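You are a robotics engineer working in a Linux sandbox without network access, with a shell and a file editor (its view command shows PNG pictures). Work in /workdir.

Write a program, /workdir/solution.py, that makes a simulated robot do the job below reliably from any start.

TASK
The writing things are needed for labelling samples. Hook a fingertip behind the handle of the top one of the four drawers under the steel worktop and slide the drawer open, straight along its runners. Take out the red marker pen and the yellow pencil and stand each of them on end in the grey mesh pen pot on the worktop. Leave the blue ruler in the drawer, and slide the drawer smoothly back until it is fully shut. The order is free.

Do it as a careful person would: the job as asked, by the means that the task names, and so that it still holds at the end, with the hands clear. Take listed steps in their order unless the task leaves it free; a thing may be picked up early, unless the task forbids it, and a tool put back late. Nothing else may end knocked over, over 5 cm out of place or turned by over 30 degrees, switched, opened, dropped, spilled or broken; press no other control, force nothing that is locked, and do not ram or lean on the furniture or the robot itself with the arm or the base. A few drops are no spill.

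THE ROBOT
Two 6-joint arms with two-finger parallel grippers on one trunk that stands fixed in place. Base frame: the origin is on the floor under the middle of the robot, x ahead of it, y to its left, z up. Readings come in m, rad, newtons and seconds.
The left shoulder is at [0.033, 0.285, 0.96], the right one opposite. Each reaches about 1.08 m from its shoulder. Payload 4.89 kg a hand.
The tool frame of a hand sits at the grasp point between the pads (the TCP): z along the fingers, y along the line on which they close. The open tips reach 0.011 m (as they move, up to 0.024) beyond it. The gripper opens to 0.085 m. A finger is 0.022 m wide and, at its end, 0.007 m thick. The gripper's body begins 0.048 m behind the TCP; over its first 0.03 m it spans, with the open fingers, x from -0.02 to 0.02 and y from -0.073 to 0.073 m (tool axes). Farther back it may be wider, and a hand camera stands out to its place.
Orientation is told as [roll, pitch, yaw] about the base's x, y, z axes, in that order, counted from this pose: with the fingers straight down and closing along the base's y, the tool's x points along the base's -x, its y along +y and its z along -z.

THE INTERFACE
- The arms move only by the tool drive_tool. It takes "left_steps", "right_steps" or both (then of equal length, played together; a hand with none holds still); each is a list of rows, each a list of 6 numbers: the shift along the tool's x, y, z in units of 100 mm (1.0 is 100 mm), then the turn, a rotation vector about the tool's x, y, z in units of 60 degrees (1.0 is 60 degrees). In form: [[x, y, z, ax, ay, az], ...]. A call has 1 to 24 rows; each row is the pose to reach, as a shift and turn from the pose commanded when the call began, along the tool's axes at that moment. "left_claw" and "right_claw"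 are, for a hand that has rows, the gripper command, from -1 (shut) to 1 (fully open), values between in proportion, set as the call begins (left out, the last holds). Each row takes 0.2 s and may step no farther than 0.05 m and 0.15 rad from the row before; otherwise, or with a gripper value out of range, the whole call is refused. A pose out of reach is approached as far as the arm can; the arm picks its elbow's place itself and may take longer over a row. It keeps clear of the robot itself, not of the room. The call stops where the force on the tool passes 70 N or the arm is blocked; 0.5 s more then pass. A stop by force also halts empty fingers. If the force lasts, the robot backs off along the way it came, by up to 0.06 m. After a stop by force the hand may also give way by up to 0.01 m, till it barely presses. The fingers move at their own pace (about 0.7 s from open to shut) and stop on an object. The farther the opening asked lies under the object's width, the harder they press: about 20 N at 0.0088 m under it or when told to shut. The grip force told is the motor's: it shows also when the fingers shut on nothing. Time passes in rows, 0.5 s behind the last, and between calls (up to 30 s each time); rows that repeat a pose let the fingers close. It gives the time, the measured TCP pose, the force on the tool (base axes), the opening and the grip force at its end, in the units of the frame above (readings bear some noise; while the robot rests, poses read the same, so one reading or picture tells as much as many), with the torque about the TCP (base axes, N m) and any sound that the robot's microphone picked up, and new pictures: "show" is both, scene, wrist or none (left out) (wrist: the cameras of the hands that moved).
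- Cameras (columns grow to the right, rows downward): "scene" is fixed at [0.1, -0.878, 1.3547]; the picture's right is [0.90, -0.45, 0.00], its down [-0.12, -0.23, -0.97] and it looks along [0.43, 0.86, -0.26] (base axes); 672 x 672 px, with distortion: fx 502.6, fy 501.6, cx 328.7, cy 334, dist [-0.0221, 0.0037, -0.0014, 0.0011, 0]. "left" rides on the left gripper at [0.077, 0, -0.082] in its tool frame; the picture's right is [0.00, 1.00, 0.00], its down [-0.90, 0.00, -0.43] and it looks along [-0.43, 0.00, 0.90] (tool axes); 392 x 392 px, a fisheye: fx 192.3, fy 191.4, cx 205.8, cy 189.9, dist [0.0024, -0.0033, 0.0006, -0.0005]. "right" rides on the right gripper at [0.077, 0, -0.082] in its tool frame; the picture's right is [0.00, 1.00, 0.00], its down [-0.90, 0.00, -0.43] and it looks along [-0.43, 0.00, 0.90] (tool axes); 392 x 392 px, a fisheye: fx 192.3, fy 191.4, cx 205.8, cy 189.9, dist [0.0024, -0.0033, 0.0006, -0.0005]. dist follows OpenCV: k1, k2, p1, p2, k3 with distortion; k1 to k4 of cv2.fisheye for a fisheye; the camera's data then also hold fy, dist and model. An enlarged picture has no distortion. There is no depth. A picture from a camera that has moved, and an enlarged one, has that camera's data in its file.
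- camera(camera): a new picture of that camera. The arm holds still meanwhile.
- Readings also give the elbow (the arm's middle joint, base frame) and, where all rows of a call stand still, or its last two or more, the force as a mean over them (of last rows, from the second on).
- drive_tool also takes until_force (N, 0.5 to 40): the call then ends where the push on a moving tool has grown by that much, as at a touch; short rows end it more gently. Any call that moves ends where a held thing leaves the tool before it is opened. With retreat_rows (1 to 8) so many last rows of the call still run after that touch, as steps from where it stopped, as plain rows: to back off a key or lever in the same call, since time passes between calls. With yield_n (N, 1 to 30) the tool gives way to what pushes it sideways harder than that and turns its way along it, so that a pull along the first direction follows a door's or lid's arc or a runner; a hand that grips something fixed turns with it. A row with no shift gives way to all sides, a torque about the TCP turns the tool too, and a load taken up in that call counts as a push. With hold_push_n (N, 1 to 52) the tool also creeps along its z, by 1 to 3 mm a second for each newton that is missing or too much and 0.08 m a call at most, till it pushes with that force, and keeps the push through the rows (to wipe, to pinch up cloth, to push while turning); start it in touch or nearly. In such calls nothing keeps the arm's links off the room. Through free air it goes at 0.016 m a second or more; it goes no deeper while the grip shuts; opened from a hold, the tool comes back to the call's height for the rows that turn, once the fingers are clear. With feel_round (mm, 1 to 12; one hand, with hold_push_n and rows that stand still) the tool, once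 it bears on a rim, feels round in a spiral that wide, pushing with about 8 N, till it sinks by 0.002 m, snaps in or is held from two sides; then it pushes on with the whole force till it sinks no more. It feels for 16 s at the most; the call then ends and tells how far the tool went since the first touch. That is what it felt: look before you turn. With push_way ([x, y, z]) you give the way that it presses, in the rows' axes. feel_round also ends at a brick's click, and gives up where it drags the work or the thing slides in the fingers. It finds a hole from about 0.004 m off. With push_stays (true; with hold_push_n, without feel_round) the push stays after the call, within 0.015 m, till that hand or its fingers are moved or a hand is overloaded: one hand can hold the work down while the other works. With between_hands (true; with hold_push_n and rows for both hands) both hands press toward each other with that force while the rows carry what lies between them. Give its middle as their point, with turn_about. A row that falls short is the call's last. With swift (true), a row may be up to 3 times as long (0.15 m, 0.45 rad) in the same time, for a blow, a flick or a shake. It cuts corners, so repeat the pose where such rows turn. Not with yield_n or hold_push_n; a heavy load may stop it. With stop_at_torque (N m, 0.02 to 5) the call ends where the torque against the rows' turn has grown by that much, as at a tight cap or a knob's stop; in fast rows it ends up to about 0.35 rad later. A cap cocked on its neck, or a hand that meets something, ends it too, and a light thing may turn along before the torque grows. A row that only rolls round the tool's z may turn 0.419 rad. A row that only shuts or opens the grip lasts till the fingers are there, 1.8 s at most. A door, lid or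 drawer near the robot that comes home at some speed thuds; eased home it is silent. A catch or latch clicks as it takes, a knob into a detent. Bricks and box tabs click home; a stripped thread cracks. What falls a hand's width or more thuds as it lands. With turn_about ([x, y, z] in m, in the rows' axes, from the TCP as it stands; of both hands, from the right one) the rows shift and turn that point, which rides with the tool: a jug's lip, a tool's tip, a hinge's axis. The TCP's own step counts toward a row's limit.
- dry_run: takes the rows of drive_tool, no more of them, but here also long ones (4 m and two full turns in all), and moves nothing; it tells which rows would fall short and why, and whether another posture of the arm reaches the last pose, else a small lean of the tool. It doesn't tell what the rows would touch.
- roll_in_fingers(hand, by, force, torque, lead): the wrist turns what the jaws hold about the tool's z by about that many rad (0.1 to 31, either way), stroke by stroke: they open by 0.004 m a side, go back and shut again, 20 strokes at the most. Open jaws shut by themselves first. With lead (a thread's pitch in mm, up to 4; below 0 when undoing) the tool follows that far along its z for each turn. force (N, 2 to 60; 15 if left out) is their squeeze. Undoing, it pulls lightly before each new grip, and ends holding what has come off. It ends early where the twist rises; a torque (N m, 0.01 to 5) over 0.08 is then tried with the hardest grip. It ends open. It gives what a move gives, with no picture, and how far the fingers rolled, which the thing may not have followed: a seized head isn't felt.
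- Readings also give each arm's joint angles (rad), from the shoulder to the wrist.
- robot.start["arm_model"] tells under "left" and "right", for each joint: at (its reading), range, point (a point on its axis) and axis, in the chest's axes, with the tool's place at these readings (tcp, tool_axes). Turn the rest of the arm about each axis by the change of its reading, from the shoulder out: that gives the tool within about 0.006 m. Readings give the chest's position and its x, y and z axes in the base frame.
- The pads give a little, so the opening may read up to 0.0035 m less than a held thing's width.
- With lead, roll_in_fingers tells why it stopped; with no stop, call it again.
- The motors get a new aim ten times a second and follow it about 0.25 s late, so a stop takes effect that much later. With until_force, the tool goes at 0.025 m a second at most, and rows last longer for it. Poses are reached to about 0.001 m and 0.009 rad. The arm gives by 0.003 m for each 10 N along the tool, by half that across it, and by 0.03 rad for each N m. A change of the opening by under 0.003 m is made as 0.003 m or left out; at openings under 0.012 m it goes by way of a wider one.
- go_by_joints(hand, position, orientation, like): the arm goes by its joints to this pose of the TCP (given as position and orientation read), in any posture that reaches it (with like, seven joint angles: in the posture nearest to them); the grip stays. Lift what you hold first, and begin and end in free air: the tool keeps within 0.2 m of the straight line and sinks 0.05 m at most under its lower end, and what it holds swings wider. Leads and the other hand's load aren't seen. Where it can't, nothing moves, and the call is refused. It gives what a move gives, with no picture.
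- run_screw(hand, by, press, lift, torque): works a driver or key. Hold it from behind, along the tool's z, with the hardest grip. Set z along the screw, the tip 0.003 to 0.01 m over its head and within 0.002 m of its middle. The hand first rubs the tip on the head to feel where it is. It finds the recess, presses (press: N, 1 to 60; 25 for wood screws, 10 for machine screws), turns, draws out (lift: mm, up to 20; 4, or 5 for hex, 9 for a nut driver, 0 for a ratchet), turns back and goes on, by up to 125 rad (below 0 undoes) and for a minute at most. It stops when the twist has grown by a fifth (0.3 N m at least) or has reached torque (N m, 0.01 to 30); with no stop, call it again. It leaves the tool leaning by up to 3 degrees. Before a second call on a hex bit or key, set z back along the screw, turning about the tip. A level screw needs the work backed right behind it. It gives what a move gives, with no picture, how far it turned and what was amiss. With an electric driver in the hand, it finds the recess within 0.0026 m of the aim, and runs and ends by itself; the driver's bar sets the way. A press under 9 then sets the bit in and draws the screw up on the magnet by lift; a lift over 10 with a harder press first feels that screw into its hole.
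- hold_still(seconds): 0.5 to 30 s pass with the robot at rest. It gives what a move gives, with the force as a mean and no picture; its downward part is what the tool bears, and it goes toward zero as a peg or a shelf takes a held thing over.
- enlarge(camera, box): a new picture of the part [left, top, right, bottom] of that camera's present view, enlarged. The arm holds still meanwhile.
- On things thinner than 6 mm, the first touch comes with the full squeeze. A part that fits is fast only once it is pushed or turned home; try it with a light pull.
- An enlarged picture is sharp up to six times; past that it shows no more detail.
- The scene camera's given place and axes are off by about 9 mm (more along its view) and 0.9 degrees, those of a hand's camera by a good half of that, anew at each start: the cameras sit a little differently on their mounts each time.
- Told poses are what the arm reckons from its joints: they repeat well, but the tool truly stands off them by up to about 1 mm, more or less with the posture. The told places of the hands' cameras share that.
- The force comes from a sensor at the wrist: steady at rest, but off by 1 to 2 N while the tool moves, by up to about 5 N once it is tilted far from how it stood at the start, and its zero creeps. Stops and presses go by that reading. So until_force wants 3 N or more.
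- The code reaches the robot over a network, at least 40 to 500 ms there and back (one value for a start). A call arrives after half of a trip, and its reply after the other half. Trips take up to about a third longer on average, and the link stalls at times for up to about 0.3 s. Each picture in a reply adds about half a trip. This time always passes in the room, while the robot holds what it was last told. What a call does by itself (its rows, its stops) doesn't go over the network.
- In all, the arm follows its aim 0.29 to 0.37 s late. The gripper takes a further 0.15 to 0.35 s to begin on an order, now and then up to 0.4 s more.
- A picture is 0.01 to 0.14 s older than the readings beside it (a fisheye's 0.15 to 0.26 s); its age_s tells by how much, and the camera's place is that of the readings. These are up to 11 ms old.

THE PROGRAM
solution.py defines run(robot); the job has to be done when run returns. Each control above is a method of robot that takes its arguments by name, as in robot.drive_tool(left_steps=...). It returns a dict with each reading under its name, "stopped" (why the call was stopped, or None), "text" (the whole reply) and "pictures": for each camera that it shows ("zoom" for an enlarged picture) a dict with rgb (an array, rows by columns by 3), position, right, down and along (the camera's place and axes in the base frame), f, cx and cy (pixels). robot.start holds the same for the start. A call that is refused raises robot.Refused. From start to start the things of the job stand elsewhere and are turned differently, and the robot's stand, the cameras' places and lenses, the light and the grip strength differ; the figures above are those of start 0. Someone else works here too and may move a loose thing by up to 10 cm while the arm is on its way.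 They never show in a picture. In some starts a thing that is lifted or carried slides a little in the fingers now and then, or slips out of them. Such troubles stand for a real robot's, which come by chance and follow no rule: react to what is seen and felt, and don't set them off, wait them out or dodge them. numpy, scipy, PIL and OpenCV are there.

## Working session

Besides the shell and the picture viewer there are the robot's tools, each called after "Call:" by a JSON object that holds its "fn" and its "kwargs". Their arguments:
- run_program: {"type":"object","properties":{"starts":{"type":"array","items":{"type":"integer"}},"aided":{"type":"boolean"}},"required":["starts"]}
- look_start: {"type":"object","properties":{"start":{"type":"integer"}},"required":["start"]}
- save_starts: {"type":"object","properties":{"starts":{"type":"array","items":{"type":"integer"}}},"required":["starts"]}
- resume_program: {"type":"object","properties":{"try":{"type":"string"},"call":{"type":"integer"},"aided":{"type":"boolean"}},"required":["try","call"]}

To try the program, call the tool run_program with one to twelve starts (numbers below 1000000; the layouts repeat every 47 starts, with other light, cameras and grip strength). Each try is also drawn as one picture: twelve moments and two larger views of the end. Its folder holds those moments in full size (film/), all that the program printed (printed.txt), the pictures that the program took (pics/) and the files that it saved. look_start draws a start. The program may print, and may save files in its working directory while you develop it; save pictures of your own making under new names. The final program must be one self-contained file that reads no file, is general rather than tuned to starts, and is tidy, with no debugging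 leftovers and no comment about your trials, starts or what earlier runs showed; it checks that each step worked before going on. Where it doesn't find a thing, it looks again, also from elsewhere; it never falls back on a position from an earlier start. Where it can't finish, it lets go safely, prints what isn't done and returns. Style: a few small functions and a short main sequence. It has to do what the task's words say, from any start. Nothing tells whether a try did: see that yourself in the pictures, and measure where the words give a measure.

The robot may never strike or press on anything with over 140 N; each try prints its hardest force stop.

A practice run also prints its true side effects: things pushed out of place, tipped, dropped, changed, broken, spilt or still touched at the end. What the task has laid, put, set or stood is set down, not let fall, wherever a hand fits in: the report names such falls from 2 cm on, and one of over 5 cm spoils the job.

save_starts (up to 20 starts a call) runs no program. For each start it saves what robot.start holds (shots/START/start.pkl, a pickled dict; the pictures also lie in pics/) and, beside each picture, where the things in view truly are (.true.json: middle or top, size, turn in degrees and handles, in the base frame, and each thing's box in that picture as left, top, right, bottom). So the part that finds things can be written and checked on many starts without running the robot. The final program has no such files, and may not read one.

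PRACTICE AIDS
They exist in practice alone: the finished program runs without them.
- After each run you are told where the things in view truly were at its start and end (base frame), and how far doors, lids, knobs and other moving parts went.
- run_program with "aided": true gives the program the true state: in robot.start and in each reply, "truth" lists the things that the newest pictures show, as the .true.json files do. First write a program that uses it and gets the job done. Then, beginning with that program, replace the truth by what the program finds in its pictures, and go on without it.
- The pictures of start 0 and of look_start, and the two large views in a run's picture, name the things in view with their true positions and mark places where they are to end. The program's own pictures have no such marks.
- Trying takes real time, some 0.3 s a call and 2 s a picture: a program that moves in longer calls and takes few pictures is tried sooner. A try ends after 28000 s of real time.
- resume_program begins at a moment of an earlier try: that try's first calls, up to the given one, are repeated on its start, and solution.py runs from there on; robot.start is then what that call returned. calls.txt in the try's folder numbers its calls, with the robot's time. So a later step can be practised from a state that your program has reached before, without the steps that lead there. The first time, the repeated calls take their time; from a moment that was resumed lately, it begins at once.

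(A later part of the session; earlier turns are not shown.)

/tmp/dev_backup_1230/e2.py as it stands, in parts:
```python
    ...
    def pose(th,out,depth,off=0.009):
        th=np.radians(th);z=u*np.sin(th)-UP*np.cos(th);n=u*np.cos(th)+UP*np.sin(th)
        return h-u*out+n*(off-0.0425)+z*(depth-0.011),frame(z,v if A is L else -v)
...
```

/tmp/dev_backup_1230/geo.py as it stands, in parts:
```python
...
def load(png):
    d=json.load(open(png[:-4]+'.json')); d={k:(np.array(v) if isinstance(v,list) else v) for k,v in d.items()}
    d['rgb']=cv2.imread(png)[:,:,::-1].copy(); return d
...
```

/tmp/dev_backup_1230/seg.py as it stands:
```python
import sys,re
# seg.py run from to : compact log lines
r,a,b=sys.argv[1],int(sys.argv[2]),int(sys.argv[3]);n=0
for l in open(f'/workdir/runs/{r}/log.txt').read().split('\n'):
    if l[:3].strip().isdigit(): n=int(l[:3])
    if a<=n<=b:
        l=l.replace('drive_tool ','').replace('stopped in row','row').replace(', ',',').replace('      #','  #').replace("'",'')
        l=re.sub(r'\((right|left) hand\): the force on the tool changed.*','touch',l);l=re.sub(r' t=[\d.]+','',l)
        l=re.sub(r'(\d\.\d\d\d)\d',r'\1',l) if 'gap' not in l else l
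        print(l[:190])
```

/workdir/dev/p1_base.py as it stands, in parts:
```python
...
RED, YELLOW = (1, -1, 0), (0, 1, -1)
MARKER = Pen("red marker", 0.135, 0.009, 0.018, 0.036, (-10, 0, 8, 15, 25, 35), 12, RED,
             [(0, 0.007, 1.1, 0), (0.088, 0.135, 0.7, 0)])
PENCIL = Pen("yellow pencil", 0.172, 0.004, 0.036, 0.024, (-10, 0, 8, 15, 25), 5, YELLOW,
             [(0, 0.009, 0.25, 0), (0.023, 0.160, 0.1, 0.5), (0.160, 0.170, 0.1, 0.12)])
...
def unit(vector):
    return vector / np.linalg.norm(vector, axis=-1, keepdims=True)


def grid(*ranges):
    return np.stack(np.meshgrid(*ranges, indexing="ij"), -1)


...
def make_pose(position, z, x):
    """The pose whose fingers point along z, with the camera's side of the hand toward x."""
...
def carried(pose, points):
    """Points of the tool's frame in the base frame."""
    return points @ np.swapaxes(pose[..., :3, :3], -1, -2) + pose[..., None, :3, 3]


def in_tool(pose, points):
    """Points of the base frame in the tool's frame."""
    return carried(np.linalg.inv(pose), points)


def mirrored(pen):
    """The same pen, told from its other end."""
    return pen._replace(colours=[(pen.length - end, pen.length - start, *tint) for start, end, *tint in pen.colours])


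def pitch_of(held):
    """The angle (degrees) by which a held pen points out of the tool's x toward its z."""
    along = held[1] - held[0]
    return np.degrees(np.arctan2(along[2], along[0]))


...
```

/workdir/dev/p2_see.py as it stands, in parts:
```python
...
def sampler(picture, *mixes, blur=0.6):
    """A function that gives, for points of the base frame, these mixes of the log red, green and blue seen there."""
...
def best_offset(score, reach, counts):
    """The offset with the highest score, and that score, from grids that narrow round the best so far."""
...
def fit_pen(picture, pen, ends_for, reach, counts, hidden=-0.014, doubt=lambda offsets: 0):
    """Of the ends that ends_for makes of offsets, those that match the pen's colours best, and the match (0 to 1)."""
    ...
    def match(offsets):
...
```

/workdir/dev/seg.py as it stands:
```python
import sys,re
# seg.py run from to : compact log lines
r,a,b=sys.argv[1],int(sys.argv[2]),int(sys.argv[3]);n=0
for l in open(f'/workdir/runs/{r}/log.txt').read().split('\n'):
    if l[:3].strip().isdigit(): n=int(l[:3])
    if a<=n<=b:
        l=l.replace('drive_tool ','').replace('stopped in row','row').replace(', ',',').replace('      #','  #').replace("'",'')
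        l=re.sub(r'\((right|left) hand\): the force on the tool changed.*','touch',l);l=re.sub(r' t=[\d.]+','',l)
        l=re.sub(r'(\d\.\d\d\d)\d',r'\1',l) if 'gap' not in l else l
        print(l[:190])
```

```bash
cd /workdir; python3 dev/seg.py 019_start190 44 92 | cut -c1-230; echo; python3 dev/seg.py 019_start207 56 90 | cut -c1-230; echo; python3 dev/seg.py 019_start194 52 85 | cut -c1-200
```

```text
 44 camera look_at<locate_pen
  # find_pen [yellow pencil] -> [[0.744,-0.484,0.771],[0.730,-0.313,0.771]] score 0.89
  # plan [right,[[0.730,-0.313,0.771],[0.744,-0.484,0.771]],0,0]
 45 travel<take_pen right n=14 p=[0.647,-0.3678,0.9827] F=[0.1,-0.6,0.0] gap=0.0236
 46 travel<take_pen right n=13 p=[0.734,-0.3498,0.892] F=[0.3,-0.8,0.1] gap=0.0236
 48 camera take_pen
  # find_pen [yellow pencil] -> [[0.742,-0.484,0.771],[0.729,-0.313,0.771]] score 0.95
 49 take_pen right n=4 p=[0.7322,-0.3492,0.8169] F=[0.0,-0.4,-0.1] gap=0.0236
 50 feel<take_pen right n=15 p=[0.7324,-0.3485,0.7917] F=[0.1,0.3,1.2] gap=0.0236 STOP row 15 touch
 51 take_pen right n=1 p=[0.7324,-0.3487,0.7925] F=[0.3,0.5,0.3] gap=0.0236
 52 jaws<take_pen right n=5 p=[0.7324,-0.3486,0.7929] F=[0.2,0.2,1.1] gap=0.0068
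 53 take_pen right n=12 p=[0.7197,-0.3359,0.9262] F=[0.3,-0.3,-0.5] gap=0.0000 STOP row 9 (right hand): the held thing left the tool; the commanded pose is now the
 54 take_pen right n=4 p=[0.7196,-0.3362,1.0003] F=[-0.4,-0.2,-0.2] gap=0.0000
  # take_pen [yellow pencil] -> None
 55 travel<look_at<locate_pen right n=14 p=[0.6334,-0.3638,1.0426] F=[0.4,-0.5,-0.7] gap=0.0852
 56 travel<look_at<locate_pen right n=13 p=[0.5544,-0.3882,1.0812] F=[0.3,0.1,-0.2] gap=0.0852
 58 camera look_at<locate_pen
  # find_pen [yellow pencil] -> [[0.725,-0.461,0.771],[0.714,-0.29,0.771]] score 0.90
  # plan [right,[[0.714,-0.29,0.771],[0.725,-0.461,0.771]],0,0]
 59 travel<take_pen right n=14 p=[0.6392,-0.3555,0.9819] F=[-0.3,-0.3,-0.3] gap=0.0244
 60 travel<take_pen right n=13 p=[0.7172,-0.3263,0.8928] F=[-0.8,0.7,0.1] gap=0.0244
 62 camera take_pen
  # find_pen [yellow pencil] -> [[0.723,-0.461,0.771],[0.713,-0.290,0.771]] score 0.96
 63 take_pen right n=5 p=[0.7151,-0.3262,0.8172] F=[0.0,-0.6,0.6] gap=0.0244
 64 feel<take_pen right n=15 p=[0.7151,-0.326,0.7917] F=[-0.1,-0.1,0.8] gap=0.0244 STOP row 15 touch
 65 take_pen right n=1 p=[0.7149,-0.3259,0.7925] F=[-0.4,0.0,0.3] gap=0.0244
 66 jaws<take_pen right n=5 p=[0.7149,-0.3259,0.7926] F=[-0.5,-0.1,0.2] gap=0.0000
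 67 take_pen right n=12 p=[0.7151,-0.3266,0.9994] F=[0.6,-0.3,-0.1] gap=0.0000
  # take_pen [yellow pencil] -> None
 68 travel<look_at<locate_pen right n=14 p=[0.6318,-0.3589,1.0424] F=[0.4,-0.1,0.5] gap=0.0852
 69 travel<look_at<locate_pen right n=13 p=[0.5548,-0.3881,1.0815] F=[0.5,-0.3,-0.2] gap=0.0852
 71 camera look_at<locate_pen
  # find_pen [yellow pencil] -> [[0.795,-0.490,0.771],[0.778,-0.319,0.771]] score 0.88
  # plan_nudge [yellow pencil] -> [right,[pose,pose,pose,pose,pose]]
 72 travel<nudge_pen right n=12 p=[0.7657,-0.3667,0.8901] F=[0.8,1.2,-0.5] gap=0.0000
 73 nudge_pen right n=19 p=[0.803,-0.3609,0.8077] F=[1.0,0.7,-1.3] gap=0.0000
 74 feel<nudge_pen right n=9 p=[0.8025,-0.3603,0.794] F=[0.7,0.8,-0.3] gap=0.0000 STOP row 9 touch
 75 nudge_pen right n=21 p=[0.7226,-0.3683,0.7963] F=[1.0,1.3,-1.1] gap=0.0000
 76 nudge_pen right n=4 p=[0.6726,-0.3754,0.9146] F=[1.3,1.3,-1.3] gap=0.0000
  # nudge_pen [yellow pencil] -> None
 77 travel<look_at<locate_pen right n=12 p=[0.5544,-0.3889,1.0817] F=[0.9,-0.3,0.1] gap=0.0852
 79 camera look_at<locate_pen
  # find_pen [yellow pencil] -> [[0.803,-0.487,0.771],[0.700,-0.349,0.771]] score 0.90
  # plan [right,[[0.700,-0.349,0.771],[0.803,-0.487,0.771]],8,0]
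 80 travel<take_pen right n=17 p=[0.6353,-0.3762,0.9839] F=[-0.4,0.0,-0.5] gap=0.0236
 81 travel<take_pen right n=16 p=[0.7124,-0.3645,0.8926] F=[-0.2,-0.5,-0.4] gap=0.0236
 83 camera take_pen
  # find_pen [yellow pencil] -> [[0.801,-0.486,0.771],[0.698,-0.348,0.771]] score 0.96
 84 take_pen right n=4 p=[0.7157,-0.3718,0.8178] F=[0.1,-0.2,-0.1] gap=0.0236
 85 feel<take_pen right n=15 p=[0.7178,-0.3754,0.7929] F=[-0.1,-0.3,0.5] gap=0.0236 STOP row 15 touch
 86 take_pen right n=1 p=[0.7178,-0.3754,0.794] F=[0.0,-0.1,-0.2] gap=0.0236
 87 jaws<take_pen right n=5 p=[0.7178,-0.3754,0.7942] F=[-0.3,0.3,0.3] gap=0.0072
 88 take_pen right n=15 p=[0.6745,-0.3321,1.001] F=[-0.2,0.1,0.0] gap=0.0072
  # take_pen [yellow pencil] -> [pen,[[-0.035,-0.000,0.018],[0.134,-0.000,0.041]]]
 90 camera stand_pen
  # pen_in_hand [yellow pencil] -> [[-0.035,0.000,0.018],[0.135,0.000,0.041]] score 0.97
 91 travel<stand_pen right n=15 p=[0.6927,-0.4979,1.0919] F=[0.2,1.2,-1.2] gap=0.0072
 92 travel<stand_pen right n=14 p=[0.7099,-0.6497,1.1772] F=[1.2,0.9,-1.9] gap=0.0072

 56 travel<take_pen left n=13 p=[0.5099,0.1053,0.9869] F=[-0.6,0.3,0.7] gap=0.0240
 57 travel<take_pen left n=13 p=[0.5463,0.099,0.8926] F=[-0.9,0.6,0.6] gap=0.0240
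 59 camera take_pen
  # find_pen [yellow pencil] -> [[0.640,0.200,0.771],[0.520,0.076,0.771]] score 0.96
 60 take_pen left n=5 p=[0.5458,0.1022,0.8168] F=[-0.1,0.9,0.2] gap=0.0240
 61 feel<take_pen left n=15 p=[0.5461,0.1024,0.7918] F=[-0.6,0.0,1.0] gap=0.0243 STOP row 15 touch
 62 take_pen left n=1 p=[0.545,0.1026,0.7928] F=[-0.8,0.0,0.6] gap=0.0240
 63 jaws<take_pen left n=5 p=[0.545,0.1026,0.7929] F=[-1.0,-0.1,0.6] gap=0.0072
 64 take_pen left n=12 p=[0.5451,0.1025,0.9261] F=[-0.2,0.5,0.5] gap=0.0000 STOP row 9 (left hand): the held thing left the tool; the commanded pose is now the 
 65 take_pen left n=4 p=[0.5446,0.1024,0.9998] F=[-0.2,0.7,0.5] gap=0.0000
  # take_pen [yellow pencil] -> None
 66 travel<look_at<locate_pen left n=13 p=[0.5088,0.106,1.0407] F=[-0.7,-0.2,0.0] gap=0.0852
 67 travel<look_at<locate_pen left n=13 p=[0.4734,0.1092,1.0815] F=[0.0,0.1,0.4] gap=0.0852
 69 camera look_at<locate_pen
  # find_pen [yellow pencil] -> [[0.633,0.200,0.771],[0.516,0.074,0.771]] score 0.91
  # plan [left,[[0.633,0.200,0.771],[0.516,0.074,0.771]],0,0]
 70 travel<take_pen left n=10 p=[0.6075,0.1742,0.892] F=[-1.1,0.4,0.9] gap=0.0237
 72 camera take_pen
  # find_pen [yellow pencil] -> [[0.634,0.200,0.771],[0.515,0.076,0.771]] score 0.97
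 73 take_pen left n=4 p=[0.6097,0.1748,0.8164] F=[-0.1,1.1,0.6] gap=0.0237
 74 feel<take_pen left n=15 p=[0.6103,0.1745,0.7919] F=[-1.1,1.0,0.8] gap=0.0237 STOP row 15 touch
 75 take_pen left n=1 p=[0.6103,0.1747,0.793] F=[-1.1,0.8,0.4] gap=0.0237
 76 jaws<take_pen left n=5 p=[0.6104,0.1746,0.793] F=[-0.7,0.9,0.5] gap=0.0000
 77 take_pen left n=12 p=[0.6105,0.1744,1.0001] F=[-0.1,0.4,0.2] gap=0.0000
  # take_pen [yellow pencil] -> None
 78 travel<look_at<locate_pen left n=10 p=[0.4725,0.109,1.081] F=[-0.1,0.5,0.0] gap=0.0852
 80 camera look_at<locate_pen
  # find_pen [yellow pencil] -> [[0.570,0.122,0.771],[0.452,-0.002,0.771]] score 0.93
  # plan [left,[[0.570,0.122,0.771],[0.452,-0.002,0.771]],0,0]
 81 travel<take_pen left n=10 p=[0.5455,0.0959,0.8921] F=[-0.7,0.7,0.3] gap=0.0237
 83 camera take_pen
  # find_pen [yellow pencil] -> [[0.570,0.124,0.771],[0.452,-0.001,0.771]] score 0.96
 84 take_pen left n=5 p=[0.5461,0.0976,0.817] F=[-0.6,0.6,0.7] gap=0.0237
 85 feel<take_pen left n=15 p=[0.5456,0.0974,0.7917] F=[-0.7,0.4,1.2] gap=0.0240 STOP row 15 touch
 86 take_pen left n=1 p=[0.5458,0.0984,0.7927] F=[-0.7,0.6,0.6] gap=0.0237
 87 jaws<take_pen left n=5 p=[0.5458,0.0976,0.7928] F=[-0.8,0.3,0.6] gap=0.0072
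 88 take_pen left n=12 p=[0.546,0.0977,0.9998] F=[-0.4,0.9,0.1] gap=0.0072
  # take_pen [yellow pencil] -> [pen,[[-0.036,-0.000,0.021],[0.135,0.000,0.021]]]
 90 camera stand_pen
  # pen_in_hand [yellow pencil] -> [[-0.036,0.0,0.021],[0.135,0.0,0.021]] score 0.98

 52 feel<take_pen left n=15 p=[0.8202,0.1219,0.7938] F=[-0.5,-0.3,1.3] gap=0.0241 STOP row 14 touch
 53 take_pen left n=1 p=[0.8202,0.1216,0.7948] F=[-0.2,-0.2,0.7] gap=0.0241
 54 jaws<take_pen left n=5 p=[0.8202,0.1216,0.7951] F=[-0.1,-0.2,1.0] gap=0.0068
 55 take_pen left n=12 p=[0.8209,0.1216,1.0018] F=[0.2,-0.3,-0.1] gap=0.0068
  # take_pen [yellow pencil] -> [pen,[[-0.035,-0.000,0.024],[0.136,-0.001,0.024]]]
 57 camera stand_pen
  # pen_in_hand [yellow pencil] -> [[-0.034,0.000,0.024],[0.138,0.000,0.024]] score 0.97
 58 travel<stand_pen left n=13 p=[0.7903,-0.0479,1.0892] F=[-0.2,-0.1,0.2] gap=0.0068
 59 travel<stand_pen left n=13 p=[0.7603,-0.2176,1.1764] F=[0.6,-0.1,-0.5] gap=0.0068
 61 camera stand_pen
  # find_pot [] -> [0.802,-0.321,0.91] score 0.87
  # pen_in_hand [yellow pencil] -> [[-0.034,0.000,0.024],[0.137,0.000,0.024]] score 0.93
  # pen_in_pot [red marker] -> [[0.793,-0.321,0.913],[0.846,-0.321,1.037]] score 0.82
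  # free_spot [] -> [0.002,0.019,-0.0]
 62 travel<stand_pen left n=13 p=[0.7895,-0.2963,1.2087] F=[2.0,-1.0,0.0] gap=0.0065
 64 camera stand_pen
  # pen_in_hand [yellow pencil] -> [[-0.030,0.000,0.018],[0.138,0.000,0.047]] score 0.86
 65 stand_pen left n=2 p=[0.7909,-0.296,1.2153] F=[1.2,-1.0,0.1] gap=0.0065
 66 feel<stand_pen left n=17 p=[0.7911,-0.2964,1.15] F=[1.6,-1.3,0.5] gap=0.0065 STOP row 16 touch
 67 stand_pen left n=4 p=[0.7914,-0.2966,1.2154] F=[1.6,-1.7,-0.2] gap=0.0065
 68 travel<stand_pen left n=8 p=[0.7633,-0.2152,1.177] F=[0.7,0.0,0.2] gap=0.0065
 70 camera stand_pen
  # find_pot [] -> [0.801,-0.320,0.91] score 0.84
  # pen_in_hand [yellow pencil] -> [[-0.034,0.000,0.024],[0.137,0.000,0.024]] score 0.92
  # pen_in_pot [red marker] -> [[0.796,-0.323,0.913],[0.844,-0.319,1.039]] score 0.82
  # free_spot [] -> [0.002,0.019,-0.0]
 71 travel<stand_pen left n=12 p=[0.789,-0.2949,1.2094] F=[1.4,-0.9,-0.1] gap=0.0065
 73 camera stand_pen
  # pen_in_hand [yellow pencil] -> [[-0.012,0.001,-0.009],[0.051,0.001,0.150]] score 0.84
  # stand_pen [yellow pencil] -> None
 75 camera lay_pen
  # pen_in_hand [yellow pencil] -> [[-0.012,0.001,-0.009],[0.051,0.001,0.150]] score 0.84
 76 travel<lay_pen left n=20 p=[0.7503,-0.0221,1.0875] F=[0.9,-1.0,1.1] gap=0.0065
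 77 travel<lay_pen left n=20 p=[0.7256,0.1457,1.0129] F=[-0.8,-1.2,1.2] gap=0.0065
 78 lay_pen left n=5 p=[0.7257,0.1452,0.913] F=[-0.2,-1.2,0.9] gap=0.0065
 79 feel<lay_pen left n=13 p=[0.7256,0.16,0.8515] F=[-0.3,-1.2,1.1] gap=0.0065
 80 feel<lay_pen left n=12 p=[0.7255,0.17,0.807] F=[-0.1,-0.7,1.5] gap=0.0065 STOP row 11 touch
 81 jaws<let_go<lay_pen left n=5 p=[0.7254,0.17,0.8072] F=[0.0,-0.9,1.4] gap=0.0241
 82 let_go<lay_pen left n=6 p=[0.727,0.2276,0.8893] F=[-0.6,-1.2,1.1] gap=0.0241
  # lay_pen [yellow pencil] -> None
 83 travel<look_at<locate_pot left n=13 p=[0.7346,-0.0187,1.0254] F=[-0.3,-0.5,0.7] gap=0.0853
 84 travel<look_at<locate_pot left n=13 p=[0.7457,-0.2629,1.1618] F=[0.1,-0.1,0.3] gap=0.0853
```

```bash
cd /workdir; cat dev/showp.py; python3 dev/showp.py /tmp/m.png 588 3 019_start194:61,64,70,73 018_start109:60,72; grep -h "pen_in_hand" runs/01[4-7]_*/log.txt | python3 -c "
import sys,re,numpy as np
for name in ('marker','pencil'):
    pass
rows=[]
for l in sys.stdin:
    m=re.search(r'score ([\d.]+) TRUEMOVE (\[.*?\]) SEENMOVE (\[.*?\])',l)
    if m: rows.append(('pencil' in l,float(m.group(1)),*(np.array(eval(m.group(3)))-eval(m.group(2))),*eval(m.group(2))))
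r=np.array(rows)
for k in (0,1):
    q=r[r[:,0]==k];print(k,len(q));print(np.percentile(q[:,2:5],[0,5,25,50,75,95,100],axis=0).T)
    print(q[np.argsort(-np.abs(q[:,4]))[:8]])
"
```

```text
import sys,pickle,numpy as np
from PIL import Image,ImageDraw
# showp.py out size cols run:n run:n ...
out,size,cols=sys.argv[1],int(sys.argv[2]),int(sys.argv[3]);items=[]
for a in sys.argv[4:]:
    r,ns=a.split(':');P=pickle.load(open(f'/workdir/runs/{r}/pics.pkl','rb'))
    for n in ns.split(','): items+=[(r+' '+n,p['pic']['rgb']) for p in P if p['n']==int(n)]
im=Image.new('RGB',(size*cols,size*((len(items)+cols-1)//cols)))
for j,(t,a) in enumerate(items):
    a=Image.fromarray(a).resize((size,size),Image.LANCZOS);ImageDraw.Draw(a).text((3,3),t,fill=(0,255,0));im.paste(a,(j%cols*size,j//cols*size))
im.save(out)
0 108
[[-3. -2. -1.  0.  1.  2.  3.]
 [-3. -3. -1.  0.  1.  3.  3.]
 [-1.  0.  0.  0.  1.  2.  3.]]
[[ 0.    0.76  1.    3.    3.   -1.   -0.   -3.  ]
 [ 0.    0.95 -2.    1.    2.    4.    0.    1.  ]
 [ 0.    0.94  0.   -1.    2.    3.    1.    0.  ]
 [ 0.    0.94 -1.    1.    2.    2.    1.    3.  ]
 [ 0.    0.76  1.    1.    2.   -1.    0.   -2.  ]
 [ 0.    0.94 -2.    1.    2.    4.    0.    4.  ]
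 [ 0.    0.78  0.    1.    2.   -0.   -1.   -2.  ]
 [ 0.    0.75  0.    3.    2.   -0.   -1.   -2.  ]]
1 114
[[-3.   -2.   -1.    0.    0.    2.    4.  ]
 [-3.   -1.   -1.    0.    1.    2.    2.  ]
 [-5.   -1.    0.    1.    1.    2.35  7.  ]]
[[  1.     0.92  -2.    -0.     7.     1.     0.    -1.  ]
 [  1.     0.92   4.    -1.    -5.   -10.    -1.    36.  ]
 [  1.     0.92   4.    -1.    -5.   -10.    -1.    36.  ]
 [  1.     0.94  -1.     2.     4.     4.    -1.    -1.  ]
 [  1.     0.94   2.     0.     4.    -2.     1.    -1.  ]
 [  1.     0.97  -1.     0.     3.     1.     1.    -1.  ]
 [  1.     0.94  -1.    -1.    -3.    -2.     1.    19.  ]
 [  1.     0.94  -1.    -1.    -3.    -2.     1.    19.  ]]
```

View /tmp/m.png

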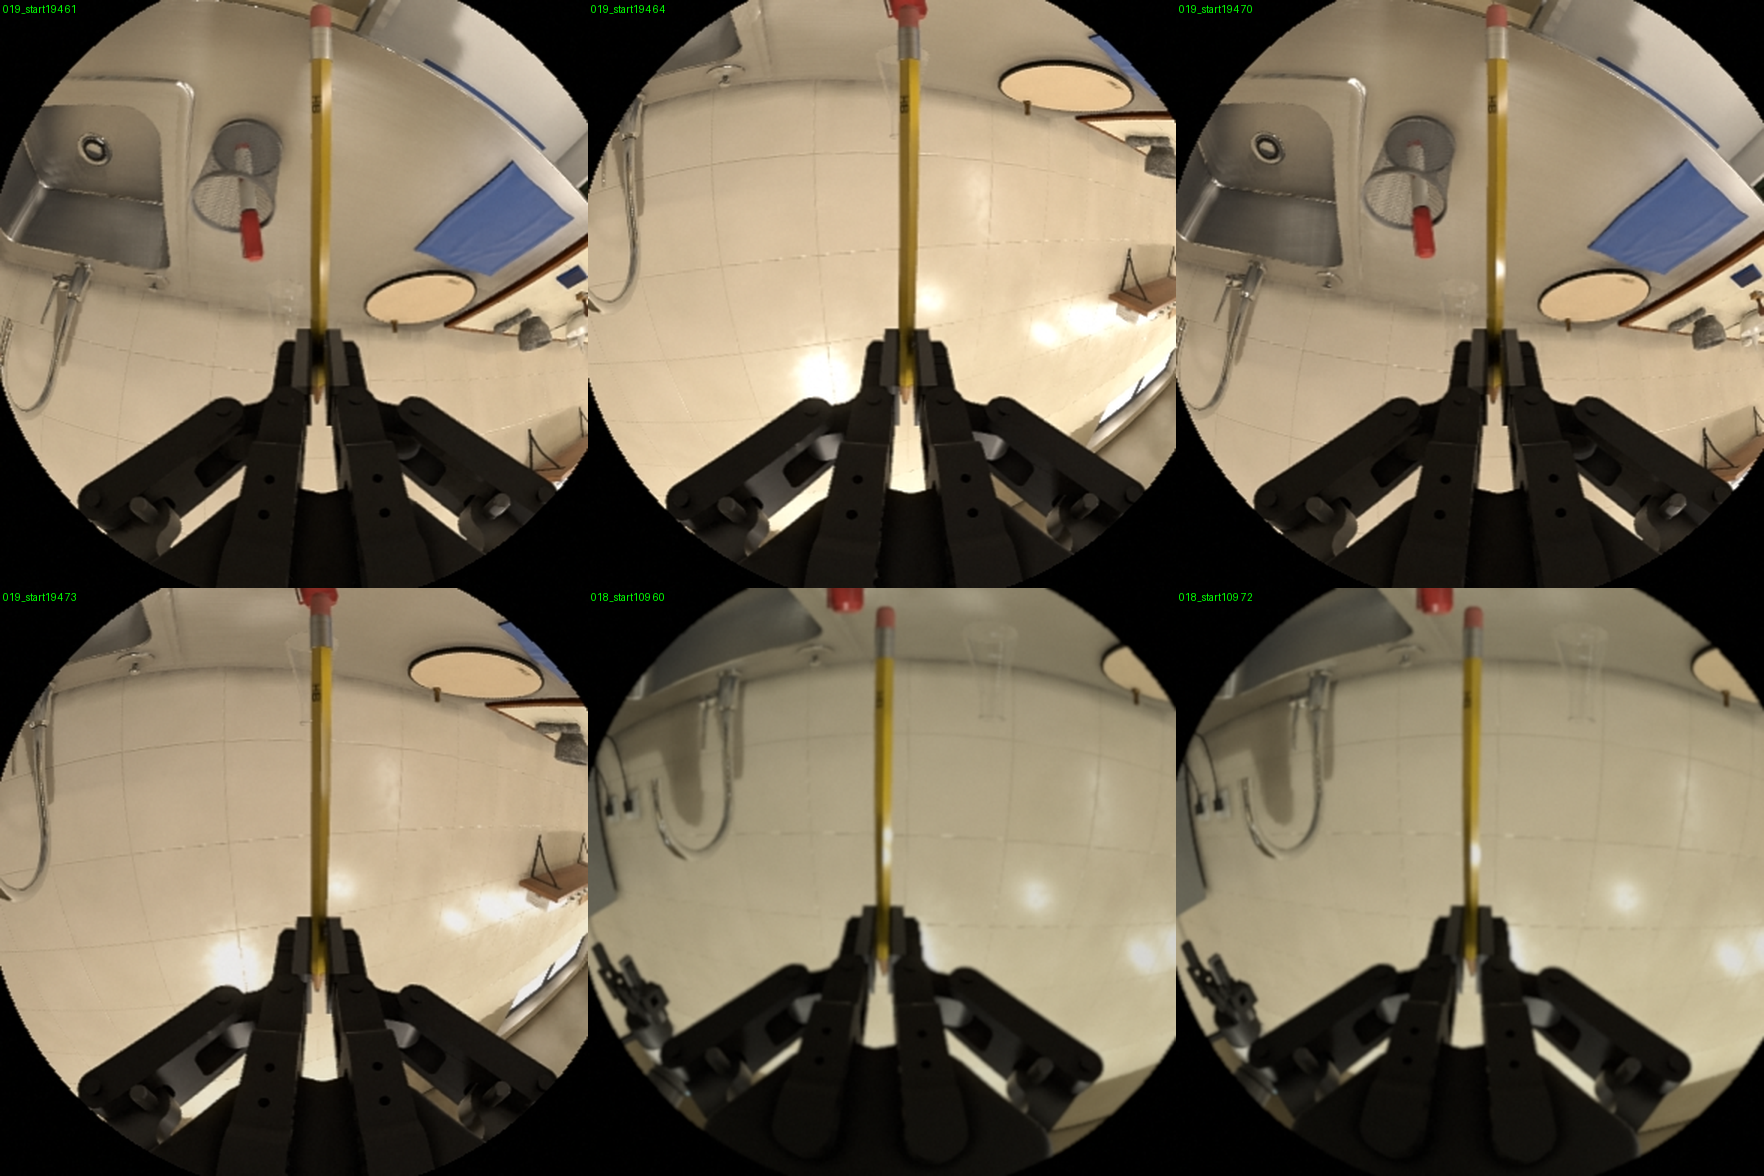

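```bash
cd /workdir; grep -n "mount_error\|take_pen \[" runs/019_start194/log.txt | cut -c1-200; cat > dev/t_hand.py <<'EOF'
# collect all in-hand pictures with what was gripped
import sys,re,glob,pickle,numpy as np
src=''.join(open('/workdir/dev/'+f).read() for f in('p1_base.py','p2_see.py','p3_steps.py'));exec(src)
out=[]
for r in sorted(glob.glob('/workdir/runs/01[3-9]_*')+glob.glob('/workdir/runs/02*')):
    try: L=open(r+'/log.txt').read().split('\n');P={p['n']:p for p in pickle.load(open(r+'/pics.pkl','rb'))}
    except Exception: continue
    mounts=[];n=0;gripped=None;first=False
    for l in L:
        if l[:3].strip().isdigit(): n=int(l[:3]);continue
        m=re.match(r"\s+# (\w+) \[(.*?)\] -> (.*)",l)
        if not m: continue
        f,p,rest=m.groups()
        if f=='mount_error': mounts.append(np.array(eval(rest)))
        if f=='take_pen' and not rest.startswith('None'):
            try: gripped=np.array(eval(rest)[1]);first=True
            except Exception: gripped=None
        if f=='pen_in_hand' and gripped is not None and n in P:
            q=P[n];side=q['kw']['camera'];st=q['state']
            axes=Rotation.from_euler('xyz',st[side+'_orientation']).as_matrix();pose=make_pose(st[side+'_position'],-axes[:,2],-axes[:,0])
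            pic=dict(q['pic'],position=q['pic']['position']+pose[:3,:3]@mounts[side=='right'])
            pen=MARKER if 'marker' in p else PENCIL
            if first:
                sc=[]
                for w in (pen,mirrored(pen)):
                    sc.append(fit_pen(pic,w,lambda o:carried(pose,gripped+o[:,None]*1),[0.002]*3,(3,),hidden=pen.grip+0.016)[0])
                flip=sc[1]>sc[0];first=False
            t=re.search(r'TRUEMOVE (\[.*?\])',rest)
            out.append(dict(run=r.split('/')[-1],n=n,pic=pic,pose=pose,marker=pen is MARKER,flip=flip,gripped=gripped,true=np.array(eval(t.group(1))) if t else None,gap=st[side+'_finger_gap'],was=rest[:80]))
pickle.dump(out,open('/tmp/hand.pkl','wb'));print(len(out),sum(o['true'] is not None for o in out),sum(o['flip'] for o in out))
EOF
timeout 500 python3 dev/t_hand.py
```

```text
1:      # mount_error [] -> [0.0016, -0.0037, 0.0034]
2:      # mount_error [] -> [0.0052, -0.0002, -0.0084]
32:      # take_pen ['red marker'] -> ['pen', [[-0.0184, 0.0005, 0.0147], [0.1154, -0.0003, 0.0327]]]
67:      # take_pen ['yellow pencil'] -> ['pen', [[-0.0353, -0.0003, 0.0241], [0.1367, -0.0014, 0.0241]]]
121:      # take_pen ['yellow pencil'] -> ['pen', [[-0.0361, 0.0001, 0.0215], [0.1359, 0.0006, 0.0224]]]Traceback (most recent call last):
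  File "/workdir/dev/t_hand.py", line 26, in <module>
    sc.append(fit_pen(pic,w,lambda o:carried(pose,gripped+o[:,None]*1),[0.002]*3,(3,),hidden=pen.grip+0.016)[0])
              ~~~~~~~^^^^^^^^^^^^^^^^^^^^^^^^^^^^^^^^^^^^^^^^^^^^^^^^^^^^^^^^^^^^^^^^^^^^^^^^^^^^^^^^^^^^^^^
  File "<string>", line 468, in fit_pen
  File "<string>", line 354, in best_offset
  File "<string>", line 462, in match
ValueError: operands could not be broadcast together with shapes (81,1) (27,0,3) 
```

```bash
cd /workdir; sed -i 's/try: gripped=np.array(eval(rest)\[1\]);first=True/try: v=eval(rest);gripped=np.array(v[1] if v[0]=="pen" else v);first=True;assert gripped.shape==(2,3)/' dev/t_hand.py; timeout 500 python3 dev/t_hand.py
cat > dev/t_hand2.py <<'EOF'
import sys,pickle,numpy as np
from multiprocessing import Pool
src=''.join(open('/workdir/dev/'+f).read() for f in('p1_base.py','p2_see.py','p3_steps.py'));exec(src)
D=pickle.load(open('/tmp/hand.pkl','rb'))
def fit(o,own,over,dpitch=0.001,dslide=3.5):
    picture,pose,gripped=o['pic'],o['pose'],o['gripped'];pen=MARKER if o['marker'] else PENCIL
    if o['flip']: pen=mirrored(pen)
    pad = gripped[0] + pen.grip * unit(gripped[1] - gripped[0])
    def moved(offsets):
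        pitch = np.radians(pitch_of(gripped) + np.abs(offsets[:, 0]))
        along = np.c_[np.cos(pitch), 0 * pitch, np.sin(pitch)][:, None]
        spans = np.abs(offsets[:, 1, None, None]) + np.array([[-pen.grip], [pen.length - pen.grip]])
        return carried(pose, pad * (1, 0, 1) + offsets[:, 2, None, None] * np.array([0, 1, 0]) + spans * along)
    w=np.array((1,1) if not own else (1,0) if o['marker'] else (0,1))
    tints = sampler(picture, np.multiply(RED,w[0]), np.multiply(YELLOW,w[1]))
    stations = np.linspace(pen.grip + 0.016, pen.length + over, 81)
    pattern = w*sum(np.outer((start < stations) & (stations < end), tint) for start, end, *tint in pen.colours)
    def match(offsets):
        ends = moved(offsets)
        along = unit(ends[:, 1:] - ends[:, :1])
        axis = ends[:, :1] + stations[:, None] * along
        across = unit(np.cross(along, axis - picture["position"]))
        on, beside = (tints(axis + k * across) + tints(axis - k * across) for k in (0.6 * pen.radius, pen.radius + 0.005))
        seen = (on - beside).reshape(len(ends), -1) / 2
        return seen @ unit(pattern.ravel()) / np.sqrt((seen ** 2).sum(1) + 1) - np.abs(offsets) @ (dpitch, dslide, 0)
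    offset, score = best_offset(match, [105, 0.03, 0.002], (23, 9, 7))
    e=in_tool(pose,moved(offset[None])[0])
    far=grid(np.linspace(25,105,17),np.linspace(0,0.03,7),np.linspace(-0.002,0.002,5)).reshape(-1,3)
    return score,(e.mean(0)-gripped.mean(0))*1000,abs(offset[0]),match(far).max()
V=[(0,0.014),(1,0.014),(1,0.03),(1,0.045)]
def job(i): return [fit(D[i],*v) for v in V]
if __name__=='__main__':
    with Pool(8) as p: R=p.map(job,range(len(D)))
    pickle.dump(R,open('/tmp/handR.pkl','wb'))
    for k,v in enumerate(V):
        for mk in (True,False):
            idx=[i for i,o in enumerate(D) if o['marker']==mk and o['gap']>0.0025]
            err=np.array([np.linalg.norm((R[i][k][1]-(D[i]['true'] if D[i]['true'] is not None else 0))[[0,2]]) for i in idx])
            sc=np.array([R[i][k][0] for i in idx]);mar=np.array([R[i][k][0]-R[i][k][3] for i in idx])
            print(v,'M' if mk else 'P',len(idx),'err',np.round(np.percentile(err,[50,90,99,100]),1),'score',np.round(np.percentile(sc,[0,5,50]),2),'margin',np.round(np.percentile(mar,[2,5,10,50]),2))
            print('    ',[(D[idx[j]]['run'][2:],D[idx[j]]['n'],int(err[j]),round(sc[j],2)) for j in np.argsort(-err)[:5]])
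EOF
timeout 550 python3 dev/t_hand2.py | sed 's/np.float64//g'
```

```text
Traceback (most recent call last):
  File "/workdir/dev/t_hand.py", line 21, in <module>
    pic=dict(q['pic'],position=q['pic']['position']+pose[:3,:3]@mounts[side=='right'])
                                                                ~~~~~~^^^^^^^^^^^^^^^
IndexError: list index out of range
multiprocessing.pool.RemoteTraceback: 
"""
Traceback (most recent call last):
  File "/workdir/dev/t_hand2.py", line 31, in job
    def job(i): return [fit(D[i],*v) for v in V]
                        ~~~^^^^^^^^^
  File "/workdir/dev/t_hand2.py", line 6, in fit
    picture,pose,gripped=o['pic'],o['pose'],o['gripped'];pen=MARKER if o['marker'] else PENCIL
                         ~^^^^^^^
TypeError: tuple indices must be integers or slices, not str
"""

The above exception was the direct cause of the following exception:

Traceback (most recent call last):
  File "/workdir/dev/t_hand2.py", line 33, in <module>
    with Pool(8) as p: R=p.map(job,range(len(D)))
                         ~~~~~^^^^^^^^^^^^^^^^^^^
TypeError: tuple indices must be integers or slices, not str
```

```bash
cd /workdir; sed -i "s/if f=='pen_in_hand' and gripped is not None and n in P:/if f=='pen_in_hand' and gripped is not None and n in P and len(mounts)==2:/" dev/t_hand.py; timeout 200 python3 dev/t_hand.py && timeout 350 python3 dev/t_hand2.py | sed 's/np.float64//g'
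```

```text
686 532 356
```

```bash
cd /workdir; nproc; uptime; cat > /tmp/q.py <<'EOF'
import time
exec(open('/workdir/dev/t_hand2.py').read().split("if __name__")[0])
t=time.time();print(job(5));print(time.time()-t)
EOF
OMP_NUM_THREADS=1 OPENBLAS_NUM_THREADS=1 timeout 60 python3 /tmp/q.py
```

```text
2
 12:46:11 up 11:19,  0 users,  load average: 7.77, 5.88, 3.19
[(np.float64(0.9641883936260361), array([-1.20163786e-03,  1.16590909e+00,  6.28764002e-06]), np.float64(0.0), np.float64(0.9092653449498921)), (np.float64(0.9765795493124739), array([-1.20163786e-03,  1.18958333e+00,  6.28764002e-06]), np.float64(0.0), np.float64(0.9151781805792083)), (np.float64(0.9745646134652313), array([-1.20163786e-03,  1.21041667e+00,  6.28764002e-06]), np.float64(0.0), np.float64(0.9113192365415135)), (np.float64(0.9721238485503262), array([-1.20163786e-03,  1.23409091e+00,  6.28764002e-06]), np.float64(0.0), np.float64(0.9094410105491019))]
2.3743908405303955
```

```bash
cd /workdir; pkill -f t_hand2; sed -i "s/^D=pickle.load(open('\/tmp\/hand.pkl','rb'))/D=[o for i,o in enumerate(pickle.load(open('\/tmp\/hand.pkl','rb'))) if o['gap']>0.0025 and (not o['marker'] or i%4==0 or (o['true'] is not None and abs(o['true']).max()>6))]/; s/Pool(8)/Pool(2)/" dev/t_hand2.py; OMP_NUM_THREADS=1 OPENBLAS_NUM_THREADS=1 timeout 570 python3 dev/t_hand2.py | sed 's/np.float64//g'
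```

```text
(no output)
```

```bash
cd /workdir; pkill -f t_hand2; sleep 1; uptime; OMP_NUM_THREADS=1 OPENBLAS_NUM_THREADS=1 timeout 1500 python3 dev/t_hand2.py 2>&1 | sed 's/np.float64//g'
```

```text
 12:56:23 up 11:30,  0 users,  load average: 1.37, 2.33, 2.54
Still running in the background as job /tmp/bash_jobs.1000/9704ae42d9b3 (pid 5851).
```

```bash
cat /tmp/bash_jobs.1000/9704ae42d9b3/stdout
```

```text
 12:56:23 up 11:30,  0 users,  load average: 1.37, 2.33, 2.54
(0, 0.014) M 84 err [1.3 2.7 6.2 8.5] score [0.77 0.78 0.95] margin [0.08 0.13 0.14 0.16]
     [('3_start21', 36, 8, (0.88)), ('3_start21', 34, 5, (0.89)), ('8_start99', 36, 5, (0.95)), ('9_start207', 42, 3, (0.96)), ('7_start53', 35, 3, (0.77))]
(0, 0.014) P 421 err [ 1.4  4.1  7.  56. ] score [0.84 0.92 0.96] margin [0.02 0.03 0.05 0.09]
     [('9_start194', 73, 55, (0.84)), ('9_start194', 75, 55, (0.84)), ('9_start194', 64, 9, (0.86)), ('3_start19', 270, 7, (0.97)), ('3_start19', 262, 7, (0.97))]
(1, 0.014) M 84 err [1.3 2.7 6.2 8.5] score [0.77 0.79 0.95] margin [0.09 0.13 0.14 0.16]
     [('3_start21', 36, 8, (0.89)), ('3_start21', 34, 5, (0.89)), ('8_start99', 36, 5, (0.95)), ('3_start11', 46, 3, (0.79)), ('9_start207', 42, 3, (0.96))]
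(1, 0.014) P 421 err [ 1.1  4.1  7.2 38.8] score [0.9  0.93 0.97] margin [0.03 0.05 0.05 0.09]
     [('6_start31', 62, 38, (0.91)), ('4_start24', 59, 8, (0.93)), ('4_start24', 57, 8, (0.93)), ('8_start105', 88, 8, (0.95)), ('3_start19', 270, 7, (0.97))]
(1, 0.03) M 84 err [1.4 2.8 6.1 7.2] score [0.77 0.79 0.94] margin [0.09 0.16 0.17 0.2 ]
     [('8_start99', 36, 7, (0.95)), ('3_start21', 34, 5, (0.89)), ('3_start21', 36, 5, (0.89)), ('9_start207', 42, 4, (0.95)), ('3_start11', 46, 3, (0.79))]
(1, 0.03) P 421 err [1.1 4.1 6.9 8.3] score [0.89 0.92 0.96] margin [0.04 0.05 0.06 0.1 ]
     [('8_start105', 88, 8, (0.95)), ('4_start24', 59, 7, (0.93)), ('4_start24', 57, 7, (0.93)), ('3_start19', 270, 7, (0.97)), ('3_start19', 262, 7, (0.97))]
(1, 0.045) M 84 err [1.3 2.7 8.1 8.1] score [0.75 0.77 0.94] margin [0.11 0.17 0.18 0.22]
     [('3_start21', 36, 8, (0.88)), ('3_start21', 34, 8, (0.88)), ('8_start99', 36, 6, (0.94)), ('3_start11', 46, 3, (0.78)), ('9_start207', 42, 3, (0.95))]
(1, 0.045) P 421 err [2.  4.1 6.7 9.4] score [0.87 0.92 0.96] margin [0.03 0.04 0.06 0.1 ]
     [('8_start105', 88, 9, (0.94)), ('3_start19', 270, 7, (0.97)), ('3_start19', 262, 7, (0.97)), ('4_start24', 59, 6, (0.92)), ('4_start24', 57, 6, (0.92))]
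```

```bash
cd /workdir; cat > /tmp/q.py <<'EOF'
exec(open('/workdir/dev/t_hand2.py').read().split("if __name__")[0])
R=pickle.load(open('/tmp/handR.pkl','rb'))
for o,r in zip(D,R):
    t=o['true'] if o['true'] is not None else np.zeros(3)
    e=np.linalg.norm((r[2][1]-t)[[0,2]])
    if (e>4.4 or r[2][2]>3) and not o['marker'] and not (o['run'].startswith('013') and o['n']>150): print(o['run'],o['n'],'flip',int(o['flip']),'p0 %.0f'%pitch_of(o['gripped']),'true',o['true'],'| old',np.round(r[0][1]),'%.0f'%r[0][2],'| new',np.round(r[2][1]),'%.0f'%r[2][2],'%.2f'%r[2][0])
EOF
python3 /tmp/q.py | head -70
```

```text
013_start11 88 flip 1 p0 15 true [-1.  0.  4.] | old [-1. -1.  4.] 4 | new [-1. -1.  4.] 4 0.95
013_start11 90 flip 1 p0 15 true [-1.  0.  4.] | old [-1. -2.  4.] 4 | new [-1. -1.  4.] 4 0.94
013_start19 96 flip 1 p0 0 true [ 4. -0.  2.] | old [-0.  1. -0.] 0 | new [-0.  1. -0.] 0 0.97
014_start24 57 flip 1 p0 -0 true [-10.  -1.  36.] | old [-6. -2. 31.] 35 | new [-8. -2. 29.] 34 0.93
014_start24 59 flip 1 p0 -0 true [-10.  -1.  36.] | old [-6. -2. 31.] 35 | new [-8. -2. 29.] 34 0.93
014_start25 85 flip 1 p0 0 true [-2.  1. 19.] | old [-3. -0. 16.] 19 | new [-2. -0. 15.] 18 0.94
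014_start25 87 flip 1 p0 0 true [-2.  1. 19.] | old [-3. -0. 16.] 19 | new [-2. -0. 15.] 18 0.94
016_start31 62 flip 1 p0 -10 true [ 1. -0.  2.] | old [0. 1. 3.] 3 | new [1. 1. 4.] 4 0.92
018_start105 88 flip 1 p0 15 true None | old [-0. -1. -0.] 0 | new [-3.  0.  8.] 10 0.95
```

```bash
cd /workdir; python3 dev/seg.py 018_start105 80 98 | cut -c1-200; python3 dev/showp.py /tmp/m.png 500 3 018_start105:85,88,90,91,92,93,94 016_start31:56,59,60,62,63
```

```text
 81 camera take_pen
  # find_pen [yellow pencil] -> [[0.602,0.140,0.771],[0.490,0.009,0.771]] score 0.95
 82 take_pen right n=5 p=[0.5055,0.0269,0.8182] F=[0.3,0.1,0.6] gap=0.0241
 83 feel<take_pen right n=15 p=[0.5116,0.0328,0.792] F=[0.6,0.2,1.1] gap=0.0241 STOP row 15 touch
 84 take_pen right n=1 p=[0.5113,0.033,0.7932] F=[0.9,0.4,0.7] gap=0.0241
 85 jaws<take_pen right n=5 p=[0.5113,0.0329,0.7935] F=[0.5,-0.2,1.6] gap=0.0068
 86 take_pen right n=15 p=[0.4523,0.0065,1.0] F=[0.5,-0.1,-0.5] gap=0.0068
  # take_pen [yellow pencil] -> [pen,[[-0.035,-0.000,0.013],[0.130,-0.000,0.058]]]
 88 camera stand_pen
  # pen_in_hand [yellow pencil] -> [[-0.035,-0.000,0.013],[0.130,-0.000,0.058]] score 0.94
 89 travel<stand_pen right n=15 p=[0.6517,-0.0914,1.0919] F=[0.6,1.1,0.3] gap=0.0068
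 90 travel<stand_pen right n=14 p=[0.8387,-0.1827,1.1758] F=[0.7,1.1,0.5] gap=0.0068
 92 camera stand_pen
  # find_pot [] -> [0.935,-0.242,0.91] score 0.88
  # pen_in_hand [yellow pencil] -> [[-0.035,0.000,0.013],[0.130,0.000,0.058]] score 0.93
  # pen_in_pot [red marker] -> [[0.926,-0.242,0.913],[0.978,-0.238,1.037]] score 0.84
  # free_spot [] -> [0.004,-0.020,-0.0]
 93 travel<stand_pen right n=7 p=[0.9253,-0.2653,1.2118] F=[1.7,2.7,0.9] gap=0.0068
 95 camera stand_pen
  # pen_in_hand [yellow pencil] -> [[-0.034,-0.001,0.012],[0.129,-0.001,0.065]] score 0.93
 96 stand_pen right n=1 p=[0.925,-0.2639,1.214] F=[2.0,2.2,0.3] gap=0.0068
 97 feel<stand_pen right n=17 p=[0.9254,-0.2637,1.1304] F=[2.2,2.2,1.1] gap=0.0068
 98 feel<stand_pen right n=16 p=[0.9249,-0.2635,1.0568] F=[2.3,2.4,2.3] gap=0.0068 STOP row 16 touch
```

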